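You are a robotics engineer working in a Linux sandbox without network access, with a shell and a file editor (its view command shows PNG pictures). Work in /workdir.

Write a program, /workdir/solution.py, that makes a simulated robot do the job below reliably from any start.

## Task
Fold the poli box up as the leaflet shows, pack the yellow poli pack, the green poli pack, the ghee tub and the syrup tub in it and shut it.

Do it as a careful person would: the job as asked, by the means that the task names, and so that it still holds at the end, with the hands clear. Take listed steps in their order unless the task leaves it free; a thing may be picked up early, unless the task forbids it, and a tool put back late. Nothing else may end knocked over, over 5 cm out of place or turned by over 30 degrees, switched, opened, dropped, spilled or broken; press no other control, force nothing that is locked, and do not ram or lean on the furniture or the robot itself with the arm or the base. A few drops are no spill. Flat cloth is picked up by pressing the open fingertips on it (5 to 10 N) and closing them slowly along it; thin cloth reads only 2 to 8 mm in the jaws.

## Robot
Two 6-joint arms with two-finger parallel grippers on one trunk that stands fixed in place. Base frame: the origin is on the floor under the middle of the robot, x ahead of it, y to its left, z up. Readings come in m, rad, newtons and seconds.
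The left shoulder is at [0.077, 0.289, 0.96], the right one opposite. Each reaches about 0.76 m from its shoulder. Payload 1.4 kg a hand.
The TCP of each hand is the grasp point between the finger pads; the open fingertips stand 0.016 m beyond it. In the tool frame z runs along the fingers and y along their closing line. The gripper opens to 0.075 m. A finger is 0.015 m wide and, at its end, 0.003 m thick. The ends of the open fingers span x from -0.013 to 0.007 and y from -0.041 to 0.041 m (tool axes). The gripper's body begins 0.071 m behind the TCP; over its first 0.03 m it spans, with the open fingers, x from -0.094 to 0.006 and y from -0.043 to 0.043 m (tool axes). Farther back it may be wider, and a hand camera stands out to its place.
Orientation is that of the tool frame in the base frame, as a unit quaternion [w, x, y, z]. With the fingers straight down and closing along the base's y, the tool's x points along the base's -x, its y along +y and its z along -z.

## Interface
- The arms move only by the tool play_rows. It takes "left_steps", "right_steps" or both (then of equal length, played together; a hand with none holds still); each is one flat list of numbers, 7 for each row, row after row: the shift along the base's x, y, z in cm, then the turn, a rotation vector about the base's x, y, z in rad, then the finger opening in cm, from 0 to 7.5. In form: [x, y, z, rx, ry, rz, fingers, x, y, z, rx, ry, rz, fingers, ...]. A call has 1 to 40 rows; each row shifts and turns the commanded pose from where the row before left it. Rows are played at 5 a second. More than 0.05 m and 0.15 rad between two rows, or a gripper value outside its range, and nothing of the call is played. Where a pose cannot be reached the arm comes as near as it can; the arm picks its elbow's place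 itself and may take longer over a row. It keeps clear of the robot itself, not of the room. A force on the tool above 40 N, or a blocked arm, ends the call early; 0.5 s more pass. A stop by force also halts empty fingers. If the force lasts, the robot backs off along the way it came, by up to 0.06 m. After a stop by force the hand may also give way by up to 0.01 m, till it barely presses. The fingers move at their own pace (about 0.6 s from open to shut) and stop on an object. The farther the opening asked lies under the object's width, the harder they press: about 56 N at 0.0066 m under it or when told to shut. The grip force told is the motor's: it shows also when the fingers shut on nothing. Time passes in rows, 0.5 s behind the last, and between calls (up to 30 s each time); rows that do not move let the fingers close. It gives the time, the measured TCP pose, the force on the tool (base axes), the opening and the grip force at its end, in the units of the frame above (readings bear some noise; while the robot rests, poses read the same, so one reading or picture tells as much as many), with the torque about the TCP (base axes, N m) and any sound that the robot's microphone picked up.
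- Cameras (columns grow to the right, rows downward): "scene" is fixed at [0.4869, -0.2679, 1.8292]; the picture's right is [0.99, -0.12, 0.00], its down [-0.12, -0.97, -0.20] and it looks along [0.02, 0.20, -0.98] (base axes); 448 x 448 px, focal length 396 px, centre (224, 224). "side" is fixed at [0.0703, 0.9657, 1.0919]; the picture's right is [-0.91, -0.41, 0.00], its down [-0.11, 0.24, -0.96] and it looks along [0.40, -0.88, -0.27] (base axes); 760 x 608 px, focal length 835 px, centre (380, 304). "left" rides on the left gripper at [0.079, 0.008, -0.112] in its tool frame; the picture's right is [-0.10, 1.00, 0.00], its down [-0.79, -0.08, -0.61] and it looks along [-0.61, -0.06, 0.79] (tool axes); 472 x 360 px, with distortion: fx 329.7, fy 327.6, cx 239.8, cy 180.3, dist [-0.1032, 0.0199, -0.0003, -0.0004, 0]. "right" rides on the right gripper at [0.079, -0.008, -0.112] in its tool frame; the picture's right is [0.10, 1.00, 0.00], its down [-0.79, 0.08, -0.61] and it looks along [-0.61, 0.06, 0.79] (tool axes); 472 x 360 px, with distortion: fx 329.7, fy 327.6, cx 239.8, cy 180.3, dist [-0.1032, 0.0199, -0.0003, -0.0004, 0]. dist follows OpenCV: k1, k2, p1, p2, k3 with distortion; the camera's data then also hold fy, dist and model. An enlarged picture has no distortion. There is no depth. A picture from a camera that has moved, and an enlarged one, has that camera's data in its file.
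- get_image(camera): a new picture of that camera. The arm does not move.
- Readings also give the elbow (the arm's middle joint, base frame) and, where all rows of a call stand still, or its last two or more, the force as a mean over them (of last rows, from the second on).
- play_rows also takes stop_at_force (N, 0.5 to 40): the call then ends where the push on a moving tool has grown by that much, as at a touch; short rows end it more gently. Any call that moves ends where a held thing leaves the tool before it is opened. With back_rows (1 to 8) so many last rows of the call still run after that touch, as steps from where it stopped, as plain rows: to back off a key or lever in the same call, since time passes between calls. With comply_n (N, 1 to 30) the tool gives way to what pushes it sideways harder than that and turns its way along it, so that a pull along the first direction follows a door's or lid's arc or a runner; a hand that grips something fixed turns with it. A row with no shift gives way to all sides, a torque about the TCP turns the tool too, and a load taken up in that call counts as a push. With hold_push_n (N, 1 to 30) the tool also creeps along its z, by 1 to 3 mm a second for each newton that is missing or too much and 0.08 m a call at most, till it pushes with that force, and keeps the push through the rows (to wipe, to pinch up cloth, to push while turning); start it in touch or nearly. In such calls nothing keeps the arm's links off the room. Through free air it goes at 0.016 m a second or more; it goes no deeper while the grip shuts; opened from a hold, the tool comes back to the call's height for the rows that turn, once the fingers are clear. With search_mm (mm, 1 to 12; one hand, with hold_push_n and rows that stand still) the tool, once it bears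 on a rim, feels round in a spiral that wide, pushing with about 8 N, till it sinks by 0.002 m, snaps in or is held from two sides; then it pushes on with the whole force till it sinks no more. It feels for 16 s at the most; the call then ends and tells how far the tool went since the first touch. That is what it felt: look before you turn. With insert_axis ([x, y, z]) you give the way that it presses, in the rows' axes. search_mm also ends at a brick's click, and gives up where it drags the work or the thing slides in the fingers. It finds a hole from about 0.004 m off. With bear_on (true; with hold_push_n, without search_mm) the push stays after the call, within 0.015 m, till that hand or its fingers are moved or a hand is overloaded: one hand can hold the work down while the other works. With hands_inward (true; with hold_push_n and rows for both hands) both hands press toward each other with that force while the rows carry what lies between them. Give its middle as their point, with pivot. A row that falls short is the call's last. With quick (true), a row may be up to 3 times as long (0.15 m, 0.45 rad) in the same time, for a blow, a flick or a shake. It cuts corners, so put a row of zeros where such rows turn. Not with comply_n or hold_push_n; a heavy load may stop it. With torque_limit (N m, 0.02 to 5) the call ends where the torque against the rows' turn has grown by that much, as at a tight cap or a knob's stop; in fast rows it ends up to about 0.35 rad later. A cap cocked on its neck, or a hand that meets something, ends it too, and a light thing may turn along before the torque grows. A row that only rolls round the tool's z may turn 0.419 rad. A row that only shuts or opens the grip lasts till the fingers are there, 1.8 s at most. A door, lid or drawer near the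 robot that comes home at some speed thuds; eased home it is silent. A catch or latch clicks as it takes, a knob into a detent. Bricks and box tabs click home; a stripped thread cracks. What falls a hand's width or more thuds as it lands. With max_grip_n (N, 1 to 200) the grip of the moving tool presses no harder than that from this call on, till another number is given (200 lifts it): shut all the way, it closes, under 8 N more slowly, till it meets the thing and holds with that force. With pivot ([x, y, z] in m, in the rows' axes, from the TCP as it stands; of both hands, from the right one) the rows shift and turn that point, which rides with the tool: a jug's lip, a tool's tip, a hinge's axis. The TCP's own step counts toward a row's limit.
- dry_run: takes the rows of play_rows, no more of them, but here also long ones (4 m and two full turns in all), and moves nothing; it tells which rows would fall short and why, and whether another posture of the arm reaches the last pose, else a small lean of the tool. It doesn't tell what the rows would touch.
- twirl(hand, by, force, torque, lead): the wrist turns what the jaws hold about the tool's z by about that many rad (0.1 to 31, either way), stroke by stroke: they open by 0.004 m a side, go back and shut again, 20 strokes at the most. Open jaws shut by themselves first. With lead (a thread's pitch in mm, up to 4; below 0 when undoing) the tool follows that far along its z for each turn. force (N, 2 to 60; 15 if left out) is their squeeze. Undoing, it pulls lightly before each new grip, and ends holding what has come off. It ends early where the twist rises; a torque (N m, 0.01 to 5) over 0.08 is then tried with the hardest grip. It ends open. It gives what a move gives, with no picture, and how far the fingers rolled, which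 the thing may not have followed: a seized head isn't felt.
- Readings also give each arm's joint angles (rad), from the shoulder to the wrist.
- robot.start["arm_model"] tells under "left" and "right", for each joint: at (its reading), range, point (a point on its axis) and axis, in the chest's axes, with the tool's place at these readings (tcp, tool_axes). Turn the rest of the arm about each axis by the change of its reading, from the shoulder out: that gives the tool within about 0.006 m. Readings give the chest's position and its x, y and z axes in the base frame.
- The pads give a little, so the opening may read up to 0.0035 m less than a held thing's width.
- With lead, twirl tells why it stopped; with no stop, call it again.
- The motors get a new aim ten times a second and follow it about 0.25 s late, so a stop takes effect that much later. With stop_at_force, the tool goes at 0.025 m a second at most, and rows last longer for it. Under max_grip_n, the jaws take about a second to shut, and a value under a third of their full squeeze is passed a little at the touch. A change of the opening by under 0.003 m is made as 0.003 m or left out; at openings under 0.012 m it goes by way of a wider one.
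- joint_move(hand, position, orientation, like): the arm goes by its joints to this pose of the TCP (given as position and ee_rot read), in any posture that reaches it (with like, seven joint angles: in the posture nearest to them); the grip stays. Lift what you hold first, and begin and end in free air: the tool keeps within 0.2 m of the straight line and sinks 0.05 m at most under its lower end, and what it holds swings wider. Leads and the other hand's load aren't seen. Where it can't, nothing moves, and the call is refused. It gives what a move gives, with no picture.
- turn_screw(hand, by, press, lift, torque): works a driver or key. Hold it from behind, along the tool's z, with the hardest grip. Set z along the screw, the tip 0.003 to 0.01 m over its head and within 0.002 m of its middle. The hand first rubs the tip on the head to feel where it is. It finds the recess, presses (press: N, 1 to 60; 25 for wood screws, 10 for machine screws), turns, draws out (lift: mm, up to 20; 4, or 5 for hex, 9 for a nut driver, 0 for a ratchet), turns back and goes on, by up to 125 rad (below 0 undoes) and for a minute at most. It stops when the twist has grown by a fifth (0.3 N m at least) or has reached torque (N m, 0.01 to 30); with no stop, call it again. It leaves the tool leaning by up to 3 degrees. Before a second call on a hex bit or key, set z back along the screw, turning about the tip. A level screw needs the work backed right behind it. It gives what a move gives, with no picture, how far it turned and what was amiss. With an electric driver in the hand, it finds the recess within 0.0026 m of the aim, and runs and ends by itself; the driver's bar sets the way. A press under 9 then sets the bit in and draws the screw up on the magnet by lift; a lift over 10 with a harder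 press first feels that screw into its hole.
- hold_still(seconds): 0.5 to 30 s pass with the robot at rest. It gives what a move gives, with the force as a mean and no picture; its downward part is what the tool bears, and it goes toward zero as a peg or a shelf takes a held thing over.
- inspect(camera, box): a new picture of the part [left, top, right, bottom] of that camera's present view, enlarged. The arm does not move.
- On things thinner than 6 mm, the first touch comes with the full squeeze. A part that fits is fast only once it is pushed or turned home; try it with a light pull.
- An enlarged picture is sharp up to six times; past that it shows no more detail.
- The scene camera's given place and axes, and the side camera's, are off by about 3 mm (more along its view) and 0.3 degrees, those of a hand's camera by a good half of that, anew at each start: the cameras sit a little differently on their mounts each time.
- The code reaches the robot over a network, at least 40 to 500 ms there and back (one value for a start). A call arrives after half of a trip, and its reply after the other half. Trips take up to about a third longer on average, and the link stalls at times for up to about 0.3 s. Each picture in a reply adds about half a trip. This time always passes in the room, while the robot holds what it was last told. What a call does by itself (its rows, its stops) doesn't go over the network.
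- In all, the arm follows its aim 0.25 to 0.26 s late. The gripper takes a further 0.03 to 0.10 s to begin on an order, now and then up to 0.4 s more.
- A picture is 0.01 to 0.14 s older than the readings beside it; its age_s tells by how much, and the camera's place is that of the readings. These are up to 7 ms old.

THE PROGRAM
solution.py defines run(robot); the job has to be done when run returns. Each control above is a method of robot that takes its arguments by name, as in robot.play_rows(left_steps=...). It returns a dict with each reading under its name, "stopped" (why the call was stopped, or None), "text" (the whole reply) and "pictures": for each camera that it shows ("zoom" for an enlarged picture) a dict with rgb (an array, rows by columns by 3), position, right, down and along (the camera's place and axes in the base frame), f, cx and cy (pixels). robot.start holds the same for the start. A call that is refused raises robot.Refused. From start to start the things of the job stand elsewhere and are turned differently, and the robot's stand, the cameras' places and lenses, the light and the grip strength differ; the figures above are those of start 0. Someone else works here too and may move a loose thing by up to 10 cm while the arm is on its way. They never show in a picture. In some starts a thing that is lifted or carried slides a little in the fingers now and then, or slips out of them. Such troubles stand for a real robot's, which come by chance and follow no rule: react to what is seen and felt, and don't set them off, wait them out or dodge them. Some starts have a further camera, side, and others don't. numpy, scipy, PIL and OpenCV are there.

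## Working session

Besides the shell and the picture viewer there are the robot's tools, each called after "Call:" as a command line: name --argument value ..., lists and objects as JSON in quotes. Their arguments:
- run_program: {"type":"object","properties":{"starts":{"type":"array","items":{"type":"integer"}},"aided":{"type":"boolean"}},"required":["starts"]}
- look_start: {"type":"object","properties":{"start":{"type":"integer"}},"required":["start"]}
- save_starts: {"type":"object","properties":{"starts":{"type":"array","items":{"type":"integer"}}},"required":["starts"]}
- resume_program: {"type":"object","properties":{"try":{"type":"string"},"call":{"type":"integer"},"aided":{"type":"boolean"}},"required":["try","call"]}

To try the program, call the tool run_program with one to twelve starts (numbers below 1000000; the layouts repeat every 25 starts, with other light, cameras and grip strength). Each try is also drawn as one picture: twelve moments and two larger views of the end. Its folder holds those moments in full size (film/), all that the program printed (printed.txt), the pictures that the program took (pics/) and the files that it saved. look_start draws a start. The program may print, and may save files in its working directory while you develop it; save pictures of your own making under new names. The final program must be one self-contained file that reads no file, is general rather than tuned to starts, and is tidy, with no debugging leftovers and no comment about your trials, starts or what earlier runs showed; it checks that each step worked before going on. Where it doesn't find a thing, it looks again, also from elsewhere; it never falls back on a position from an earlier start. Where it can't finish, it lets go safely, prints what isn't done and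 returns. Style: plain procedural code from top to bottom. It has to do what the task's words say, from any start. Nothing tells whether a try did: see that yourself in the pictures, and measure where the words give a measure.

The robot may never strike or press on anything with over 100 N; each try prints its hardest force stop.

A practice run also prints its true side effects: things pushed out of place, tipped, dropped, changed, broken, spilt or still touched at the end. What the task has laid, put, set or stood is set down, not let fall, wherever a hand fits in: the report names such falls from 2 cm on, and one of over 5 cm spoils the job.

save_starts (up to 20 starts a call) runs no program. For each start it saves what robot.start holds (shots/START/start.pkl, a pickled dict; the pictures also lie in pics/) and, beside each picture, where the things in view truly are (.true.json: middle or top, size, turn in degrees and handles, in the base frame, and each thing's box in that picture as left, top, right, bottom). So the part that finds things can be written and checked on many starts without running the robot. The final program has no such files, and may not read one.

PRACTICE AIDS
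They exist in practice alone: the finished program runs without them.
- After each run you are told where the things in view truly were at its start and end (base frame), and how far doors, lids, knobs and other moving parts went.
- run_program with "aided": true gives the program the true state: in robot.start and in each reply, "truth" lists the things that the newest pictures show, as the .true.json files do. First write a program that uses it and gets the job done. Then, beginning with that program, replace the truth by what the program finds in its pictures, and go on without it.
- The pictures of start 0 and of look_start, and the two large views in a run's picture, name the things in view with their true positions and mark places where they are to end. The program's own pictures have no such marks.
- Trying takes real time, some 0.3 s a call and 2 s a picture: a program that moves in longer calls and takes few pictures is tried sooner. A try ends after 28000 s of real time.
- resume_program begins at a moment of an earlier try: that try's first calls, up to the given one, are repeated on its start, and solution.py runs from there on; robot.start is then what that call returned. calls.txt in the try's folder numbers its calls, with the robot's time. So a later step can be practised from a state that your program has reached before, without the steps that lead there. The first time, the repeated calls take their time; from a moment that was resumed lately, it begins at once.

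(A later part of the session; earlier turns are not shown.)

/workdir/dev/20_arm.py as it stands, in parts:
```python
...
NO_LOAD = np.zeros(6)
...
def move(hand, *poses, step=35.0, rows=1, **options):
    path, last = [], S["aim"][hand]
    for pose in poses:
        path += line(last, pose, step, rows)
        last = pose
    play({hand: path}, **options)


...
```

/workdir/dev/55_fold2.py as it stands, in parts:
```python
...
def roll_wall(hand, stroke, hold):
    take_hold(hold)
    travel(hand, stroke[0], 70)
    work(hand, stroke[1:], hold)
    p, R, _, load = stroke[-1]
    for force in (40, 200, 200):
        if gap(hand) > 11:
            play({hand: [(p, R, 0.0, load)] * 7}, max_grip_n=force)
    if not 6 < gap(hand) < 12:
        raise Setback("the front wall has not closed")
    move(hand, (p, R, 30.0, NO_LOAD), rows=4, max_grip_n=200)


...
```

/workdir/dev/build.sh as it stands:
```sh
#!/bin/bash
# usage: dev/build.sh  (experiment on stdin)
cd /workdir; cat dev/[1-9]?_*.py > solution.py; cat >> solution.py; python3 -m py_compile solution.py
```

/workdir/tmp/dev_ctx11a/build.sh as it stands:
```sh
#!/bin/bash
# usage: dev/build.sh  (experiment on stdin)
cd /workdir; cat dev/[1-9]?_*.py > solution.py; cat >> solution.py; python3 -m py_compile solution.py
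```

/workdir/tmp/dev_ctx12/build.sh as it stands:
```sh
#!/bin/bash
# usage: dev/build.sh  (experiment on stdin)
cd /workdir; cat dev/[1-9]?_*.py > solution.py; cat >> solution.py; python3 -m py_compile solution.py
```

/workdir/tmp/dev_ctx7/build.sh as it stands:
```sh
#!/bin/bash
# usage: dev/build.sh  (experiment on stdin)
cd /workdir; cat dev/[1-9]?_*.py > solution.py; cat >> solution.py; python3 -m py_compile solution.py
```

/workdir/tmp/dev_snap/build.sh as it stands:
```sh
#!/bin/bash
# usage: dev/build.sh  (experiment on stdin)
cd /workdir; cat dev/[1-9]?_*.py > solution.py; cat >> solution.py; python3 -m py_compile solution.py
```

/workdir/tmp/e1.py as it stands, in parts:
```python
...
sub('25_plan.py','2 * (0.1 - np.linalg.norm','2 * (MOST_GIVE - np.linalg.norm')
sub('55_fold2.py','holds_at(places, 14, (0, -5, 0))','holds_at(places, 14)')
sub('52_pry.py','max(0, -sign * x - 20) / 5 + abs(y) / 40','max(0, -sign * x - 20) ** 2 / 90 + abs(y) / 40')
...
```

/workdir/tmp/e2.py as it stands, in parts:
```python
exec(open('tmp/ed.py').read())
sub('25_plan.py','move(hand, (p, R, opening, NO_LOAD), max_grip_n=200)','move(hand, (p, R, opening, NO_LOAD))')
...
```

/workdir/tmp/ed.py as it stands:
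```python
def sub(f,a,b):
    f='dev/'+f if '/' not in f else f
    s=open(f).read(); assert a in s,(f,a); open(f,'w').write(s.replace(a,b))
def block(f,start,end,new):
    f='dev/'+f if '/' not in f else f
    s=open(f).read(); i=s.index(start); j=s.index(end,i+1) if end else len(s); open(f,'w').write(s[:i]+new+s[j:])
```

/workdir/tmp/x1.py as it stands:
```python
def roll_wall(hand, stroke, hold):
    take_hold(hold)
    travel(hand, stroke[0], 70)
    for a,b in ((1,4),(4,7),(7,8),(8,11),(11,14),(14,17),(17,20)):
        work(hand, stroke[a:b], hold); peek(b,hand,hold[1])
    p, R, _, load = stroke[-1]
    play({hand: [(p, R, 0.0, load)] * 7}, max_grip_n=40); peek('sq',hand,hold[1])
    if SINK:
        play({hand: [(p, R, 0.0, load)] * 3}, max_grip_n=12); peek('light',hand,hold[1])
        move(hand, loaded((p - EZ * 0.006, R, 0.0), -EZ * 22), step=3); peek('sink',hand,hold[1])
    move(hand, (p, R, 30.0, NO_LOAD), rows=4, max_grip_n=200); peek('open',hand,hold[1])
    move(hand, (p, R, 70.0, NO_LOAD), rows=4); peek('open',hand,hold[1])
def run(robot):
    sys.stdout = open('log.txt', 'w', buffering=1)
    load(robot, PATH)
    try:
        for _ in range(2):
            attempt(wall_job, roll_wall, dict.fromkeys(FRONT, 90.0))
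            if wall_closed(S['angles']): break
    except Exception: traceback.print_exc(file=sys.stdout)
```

```bash
cd /workdir; (cat tmp/x1.py; echo "PATH='/workdir/runs/090_start110/state_233.pkz'; SINK=True") | dev/build.sh
```

```text
(no output)
```

Call:
resume_program --try "090_start110" --call 233 --aided true

```text
start 110: the program ran to its end; ended at 942 s after 54 calls; force stops 0; side effects: poli tray was pushed out of place; picture: runs/099_start110/film.png
truly, at the start (base frame, m): poli box middle [0.496, 0.251, 0.741], turned -8.0 degrees; poli pack middle [0.376, -0.034, 0.757], turned 7.0 degrees; poli box inside top [0.496, 0.252, 0.743], turned -8.0 degrees; poli pack middle [0.386, -0.113, 0.757], turned 7.0 degrees; ghee tub middle [0.352, -0.203, 0.759], turned 7.0 degrees; syrup tub middle [0.441, -0.192, 0.759], turned 7.0 degrees; order tray middle [0.386, -0.118, 0.746], turned 7.0 degrees; poli box left front ear middle [0.364, 0.146, 0.741], turned to -0.0 degrees (shut 90.0, open 0.0); poli box left side middle [0.382, 0.267, 0.741], turned to 0.0 degrees (shut 90.0, open 0.0); poli box front wall middle [0.478, 0.131, 0.741], turned to -0.0 degrees (shut 90.0, open 0.0); poli box wall top middle [0.474, 0.104, 0.741], turned to -0.0 degrees (shut 90.0, open 0.0); poli box inner wall middle [0.471, 0.077, 0.741], turned to 0.0 degrees (shut 90.0, open 0.0); poli box left back ear middle [0.399, 0.386, 0.741], turned to 0.0 degrees (shut 90.0, open 0.0); poli box right front ear middle [0.592, 0.113, 0.741], turned to -0.0 degrees (shut 90.0, open 0.0); poli box back wall middle [0.514, 0.37, 0.741], turned to -0.0 degrees (shut 90.0, open 0.0); washing basket middle [0.668, -0.365, 0.78], turned 180.0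 degrees
truly, at the end (base frame, m): poli box middle [0.432, 0.084, 0.741], turned 0.0 degrees; poli pack middle [0.397, -0.267, 0.757], turned -3.0 degrees; poli box inside top [0.432, 0.085, 0.743], turned 0.0 degrees; poli pack middle [0.394, -0.347, 0.757], turned -3.0 degrees; ghee tub middle [0.346, -0.43, 0.759], turned -3.0 degrees; syrup tub middle [0.436, -0.435, 0.759], turned -3.0 degrees
truly, parts that move: poli box left front ear turns from 90 (shut) to 0 (open) degrees: -0 at the start, -0 to 108.4 on the way, 89.6 at the end; poli box left side turns from 90 (shut) to 0 (open) degrees: 0 at the start, 0 to 90.3 on the way, 90.3 at the end; poli box front wall turns from 90 (shut) to 0 (open) degrees: -0 at the start, -0 to 91.2 on the way, 89.6 at the end; poli box wall top turns from 90 (shut) to 0 (open) degrees: -0 at the start, -0 to 97.2 on the way, 77.1 at the end; poli box inner wall turns from 90 (shut) to 0 (open) degrees: 0 at the start, 0 to 109.1 on the way, 101.8 at the end; poli box left back ear turns from 90 (shut) to 0 (open) degrees: 0 at the start, 0 to 90.5 on the way, 90.5 at the end; poli box right front ear turns from 90 (shut) to 0 (open) degrees: -0 at the start, -0 to 98.8 on the way, 89.6 at the end; poli box back wall turns from 90 (shut) to 0 (open) degrees: -0 at the start, -0.1 to 0.1 on the way, 0.1 at the end
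```

```bash
cd /workdir; tmp/PW runs/099*/log.txt | sed 's/l gap 0.0 f [0-9]*//; s/ [LR]FE=[0-9]*//g' | tail -14;  (cat tmp/x1.py; echo "PATH='/workdir/runs/090_start110/state_256.pkz'; SINK=True") | dev/build.sh
```

```text
 peek 4 #251 r gap 0.0 f 43 lag [-3 3 4] +1d F [ 0 3 -1]  lag [ 1 -1 -2] +0d F [ -2 -1 -13] | IW=6 WT=7 FW=49 LS=90 RS=79 B=([-3, -4, 1], 0, 0)
 peek 7 #254 r gap 0.0 f 44 lag [-2 9 2] +1d F [-4 0 -2]  lag [ 2 -1 -2] +0d F [ -3 -1 -13] | IW=5 WT=6 FW=88 LS=90 RS=79 B=([-3, -4, 1], 0, 0)
 peek 8 #257 r gap 8.6 f 0 lag [-2 2 1] +0d F [ 1 3 -2]  lag [ 1 -1 -2] +0d F [ -2 -1 -13] | IW=8 WT=10 FW=91 LS=90 RS=79 B=([-3, -4, 1], 0, 0)
 peek 11 #260 r gap 32.0 f 0 lag [ 0 3 -3] +0d F [-11 -5 -7]  lag [ 1 0 -2] +0d F [ -2 -1 -13] | IW=13 WT=61 FW=91 LS=89 RS=84 B=([-3, -4, 1], 0, 0)
 peek 14 #263 r gap 49.3 f 1 lag [-2 4 -4] +0d F [-1 0 -4]  lag [ 2 0 -1] +0d F [ -4 -1 -13] | IW=12 WT=97 FW=90 LS=90 RS=90 B=([-3, -4, 1], 0, 0)
 peek 17 #266 r gap 35.3 f 2 lag [ -1 -9 -18] -3d F [ 0 -4 -6]  lag [ 3 1 -2] +0d F [ -4 2 -13] | FW=90 IW=60 WT=97 LS=90 RS=90 B=([-3, -4, 1], 0, 0)
 peek 20 #269 r gap 22.3 f 12 lag [-2 -1 1] +0d F [ -3 -3 -11]  lag [ 3 1 -2] +0d F [ -3 2 -13] | IW=78 FW=89 WT=86 LS=90 RS=90 B=([-3, -4, 1], 0, 0)
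 peek sq #272 r gap 8.6 f 32 lag [-3 -6 1] -2d F [ -8 -8 -12]  lag [ 3 1 -2] +0d F [ -3 2 -13] | FW=90 IW=109 WT=71 LS=90 RS=90 B=([-3, -4, 1], 0, 0)
 peek light #275 r gap 9.0 f 14 lag [-1 -8 2] -2d F [ -3 -3 -12]  lag [ 3 1 -2] +0d F [ -3 2 -13] | FW=90 IW=108 WT=72 LS=90 RS=90 B=([-3, -4, 1], 0, 0)
 peek sink #278 r gap 9.0 f 13 lag [-4 -7 8] -2d F [ -2 -1 -25]  lag [ 3 1 -2] +0d F [ -3 2 -13] | FW=90 IW=108 WT=73 LS=90 RS=90 B=([-3, -4, 1], 0, 0)
 peek open #281 r gap 31.0 f 0 lag [-2 -3 2] -1d F [-3 -2 -1]  lag [ 3 1 -2] +0d F [ -3 2 -13] | IW=103 FW=90 WT=76 LS=90 RS=90 B=([-3, -4, 1], 0, 0)
 peek open #284 r gap 69.8 f 0 lag [0 0 2] -0d F [ 0 0 -1]  lag [ 3 1 -2] +0d F [ -3 2 -13] | IW=102 FW=90 WT=76 LS=90 RS=90 B=([-3, -4, 1], 0, 0)
 see box #287 q0.93 d[-6, 3, 0] err[3, 3, 0] RS=90 FW=90 WT=90 IW=90
@287 done t=942 real=85
```

Call:
resume_program --try "090_start110" --call 256 --aided true

```text
start 110: the program ran to its end; ended at 992 s after 44 calls; force stops 0; side effects: poli tray was pushed out of place; picture: runs/100_start110/film.png
truly, at the start (base frame, m): poli box middle [0.496, 0.251, 0.741], turned -8.0 degrees; poli pack middle [0.376, -0.034, 0.757], turned 7.0 degrees; poli box inside top [0.496, 0.252, 0.743], turned -8.0 degrees; poli pack middle [0.386, -0.113, 0.757], turned 7.0 degrees; ghee tub middle [0.352, -0.203, 0.759], turned 7.0 degrees; syrup tub middle [0.441, -0.192, 0.759], turned 7.0 degrees; order tray middle [0.386, -0.118, 0.746], turned 7.0 degrees; poli box left front ear middle [0.364, 0.146, 0.741], turned to -0.0 degrees (shut 90.0, open 0.0); poli box left side middle [0.382, 0.267, 0.741], turned to 0.0 degrees (shut 90.0, open 0.0); poli box front wall middle [0.478, 0.131, 0.741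], turned to -0.0 degrees (shut 90.0, open 0.0); poli box wall top middle [0.474, 0.104, 0.741], turned to -0.0 degrees (shut 90.0, open 0.0); poli box inner wall middle [0.471, 0.077, 0.741], turned to 0.0 degrees (shut 90.0, open 0.0); poli box left back ear middle [0.399, 0.386, 0.741], turned to 0.0 degrees (shut 90.0, open 0.0); poli box right front ear middle [0.592, 0.113, 0.741], turned to -0.0 degrees (shut 90.0, open 0.0); poli box back wall middle [0.514, 0.37, 0.741], turned to -0.0 degrees (shut 90.0, open 0.0); washing basket middle [0.668, -0.365, 0.78], turned 180.0 degrees
truly, at the end (base frame, m): poli box middle [0.422, 0.089, 0.741], turned -1.0 degrees; poli pack middle [0.397, -0.267, 0.757], turned -3.0 degrees; poli box inside top [0.422, 0.091, 0.743], turned -1.0 degrees; poli pack middle [0.394, -0.347, 0.757], turned -3.0 degrees; ghee tub middle [0.346, -0.43, 0.759], turned -3.0 degrees; syrup tub middle [0.436, -0.435, 0.759], turned -3.0 degrees
truly, parts that move: poli box left front ear turns from 90 (shut) to 0 (open) degrees: -0 at the start, -0 to 92.2 on the way, 89.6 at the end; poli box left side turns from 90 (shut) to 0 (open) degrees: 0 at the start, 0 to 90.3 on the way, 90.3 at the end; poli box front wall turns from 90 (shut) to 0 (open) degrees: -0 at the start, -0 to 90.5 on the way, 89.7 at the end; poli box wall top turns from 90 (shut) to 0 (open) degrees: -0 at the start, -0 to 88.1 on the way, 74.2 at the end; poli box inner wall turns from 90 (shut) to 0 (open) degrees: 0 at the start, 0 to 110.9 on the way, 104.7 at the end; poli box left back ear turns from 90 (shut) to 0 (open) degrees: 0 at the start, 0 to 90.5 on the way, 90.5 at the end; poli box right front ear turns from 90 (shut) to 0 (open) degrees: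 -0 at the start, -0 to 94.5 on the way, 89.6 at the end; poli box back wall turns from 90 (shut) to 0 (open) degrees: -0 at the start, -0 to 0.2 on the way, 0.1 at the end
```

```bash
cd /workdir; tmp/PW runs/100*/log.txt | sed 's/l gap 0.0 f [0-9]*//' | head -40
```

```text
roll_wall FW=90 WT=90 IW=90
 ready [436, 87, 0] merit 64 r c1 [-20, -75, 47] t14 r34 l c3 [0, 35, 6] t21 r40 cpu 0
 peek 4 #264 r gap 69.8 f 1 lag [-3 6 3] +1d F [2 2 0]  lag [ 1 0 -2] +0d F [ -4 0 -12] | IW=63 WT=52 FW=74 LFE=89 RFE=89 LS=90 RS=90 B=([-3, -4, 1], 0, 0)
 peek 7 #267 r gap 70.2 f 3 lag [-4 -4 -1] -1d F [1 7 0]  lag [ 1 0 -2] -0d F [ -3 -3 -12] | IW=63 WT=52 FW=90 LFE=90 LS=90 RFE=90 RS=90 B=([-3, -4, 1], 0, 0)
 peek 8 #270 r gap 43.6 f 3 lag [-5 3 1] +1d F [4 9 0]  lag [ 0 -1 -2] +0d F [ -4 -3 -12] | WT=52 IW=63 FW=90 LFE=91 RFE=90 LS=90 RS=90 B=([-3, -4, 1], -1, 0)
 peek 11 #273 r gap 28.4 f 1 lag [ -4 -5 -12] -2d F [ 3 0 -6]  lag [ 2 2 -2] +0d F [ -5 2 -12] | FW=88 IW=89 LFE=90 WT=71 RFE=90 LS=90 RS=90 B=([-3, -4, 1], -1, 0)
 peek 14 #276 r gap 25.9 f 1 lag [-3 -3 -4] -1d F [ 4 0 -8]  lag [ 2 2 -2] +0d F [ -3 2 -13] | IW=88 FW=88 LFE=90 WT=71 RFE=90 LS=90 RS=90 B=([-3, -4, 1], -1, 0)
 peek 17 #279 r gap 18.0 f 7 lag [-3 -2 2] -0d F [ 7 3 -11]  lag [ 2 2 -2] +0d F [ -4 2 -12] | IW=95 FW=89 LFE=90 WT=75 RFE=90 LS=90 RS=90 B=([-3, -3, 1], -1, 0)
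 peek 20 #282 r gap 21.2 f 1 lag [-3 -4 1] -1d F [ 5 1 -11]  lag [ 2 2 -2] +0d F [ -4 2 -12] | FW=89 IW=94 LFE=90 WT=75 RFE=90 LS=90 RS=90 B=([-3, -3, 1], -1, 0)
 peek sq #285 r gap 8.6 f 36 lag [-3 -8 1] -2d F [ -2 -3 -11]  lag [ 2 3 -2] +0d F [ -4 2 -12] | FW=90 IW=111 LFE=90 WT=69 RFE=90 LS=90 RS=90 B=([-3, -3, 1], -1, 0)
 peek light #288 r gap 8.6 f 36 lag [-3 -8 1] -2d F [ -2 -3 -11]  lag [ 2 3 -2] +0d F [ -4 2 -12] | FW=90 IW=111 LFE=90 WT=69 RFE=90 LS=90 RS=90 B=([-3, -3, 1], -1, 0)
 peek sink #291 r gap 8.6 f 37 lag [-7 -6 7] -2d F [ 5 3 -25]  lag [ 2 3 -2] +0d F [ -4 2 -12] | FW=90 IW=110 LFE=90 WT=70 RFE=90 LS=90 RS=90 B=([-3, -3, 1], -1, 0)
 peek open #294 r gap 31.0 f 0 lag [-2 0 2] -0d F [ 1 0 -1]  lag [ 2 3 -2] +0d F [ -4 2 -12] | IW=105 FW=90 WT=74 LFE=90 RFE=90 LS=90 RS=90 B=([-3, -3, 1], -1, 0)
 peek open #297 r gap 69.8 f 0 lag [-2 0 3] -0d F [ 0 -1 -1]  lag [ 2 3 -2] +0d F [ -4 2 -12] | IW=105 FW=90 WT=74 LFE=90 RFE=90 LS=90 RS=90 B=([-3, -3, 1], -1, 0)
 see box #300 q0.96 d[-11, 6, -1] err[3, 4, 0] RFE=90 FW=90 WT=90 IW=90
@300 done t=992 real=119
```

```bash
cd /workdir; python3 - <<'E'
exec(open('tmp/ed.py').read())
sub('55_fold2.py',"    move(hand, (p, R, 30.0, NO_LOAD), rows=4, max_grip_n=200)","    move(hand, (p, R, 15.0, load), (p, R, 30.0, NO_LOAD), rows=3, max_grip_n=200)")
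E
dev/build.sh </dev/null; cat tmp/allideal.sh; (OMP_NUM_THREADS=1 timeout 280 tmp/allideal.sh 0 7 0 5 >/dev/null 2>&1); tail -n 3 tmp/ideal/0.txt tmp/ideal/5.txt | cut -c1-200
```

```text
#!/bin/bash
# usage: allideal.sh FIRST LAST layouts...
cd /workdir; export OMP_NUM_THREADS=1 SNAP=1; a=$1; b=$2; shift 2
rm -rf tmp/snap; mkdir tmp/snap; cp dev/[1-9]?_*.py tmp/snap/
printf '%s\n' "$@" | xargs -P ${P:-2} -I{} nice python3 tmp/ideal.py $a $b {} >/dev/null 2>&1
==> tmp/ideal/0.txt <==
  slide tray [528, -127, 84] -> [608, -147, 34]
-- tray_home 0s rows 4791
DONE 0

==> tmp/ideal/5.txt <==
  slide tray [679, -234, 42] -> [619, 26, 42]
-- tray_home 1s rows 5083
DONE 5
```

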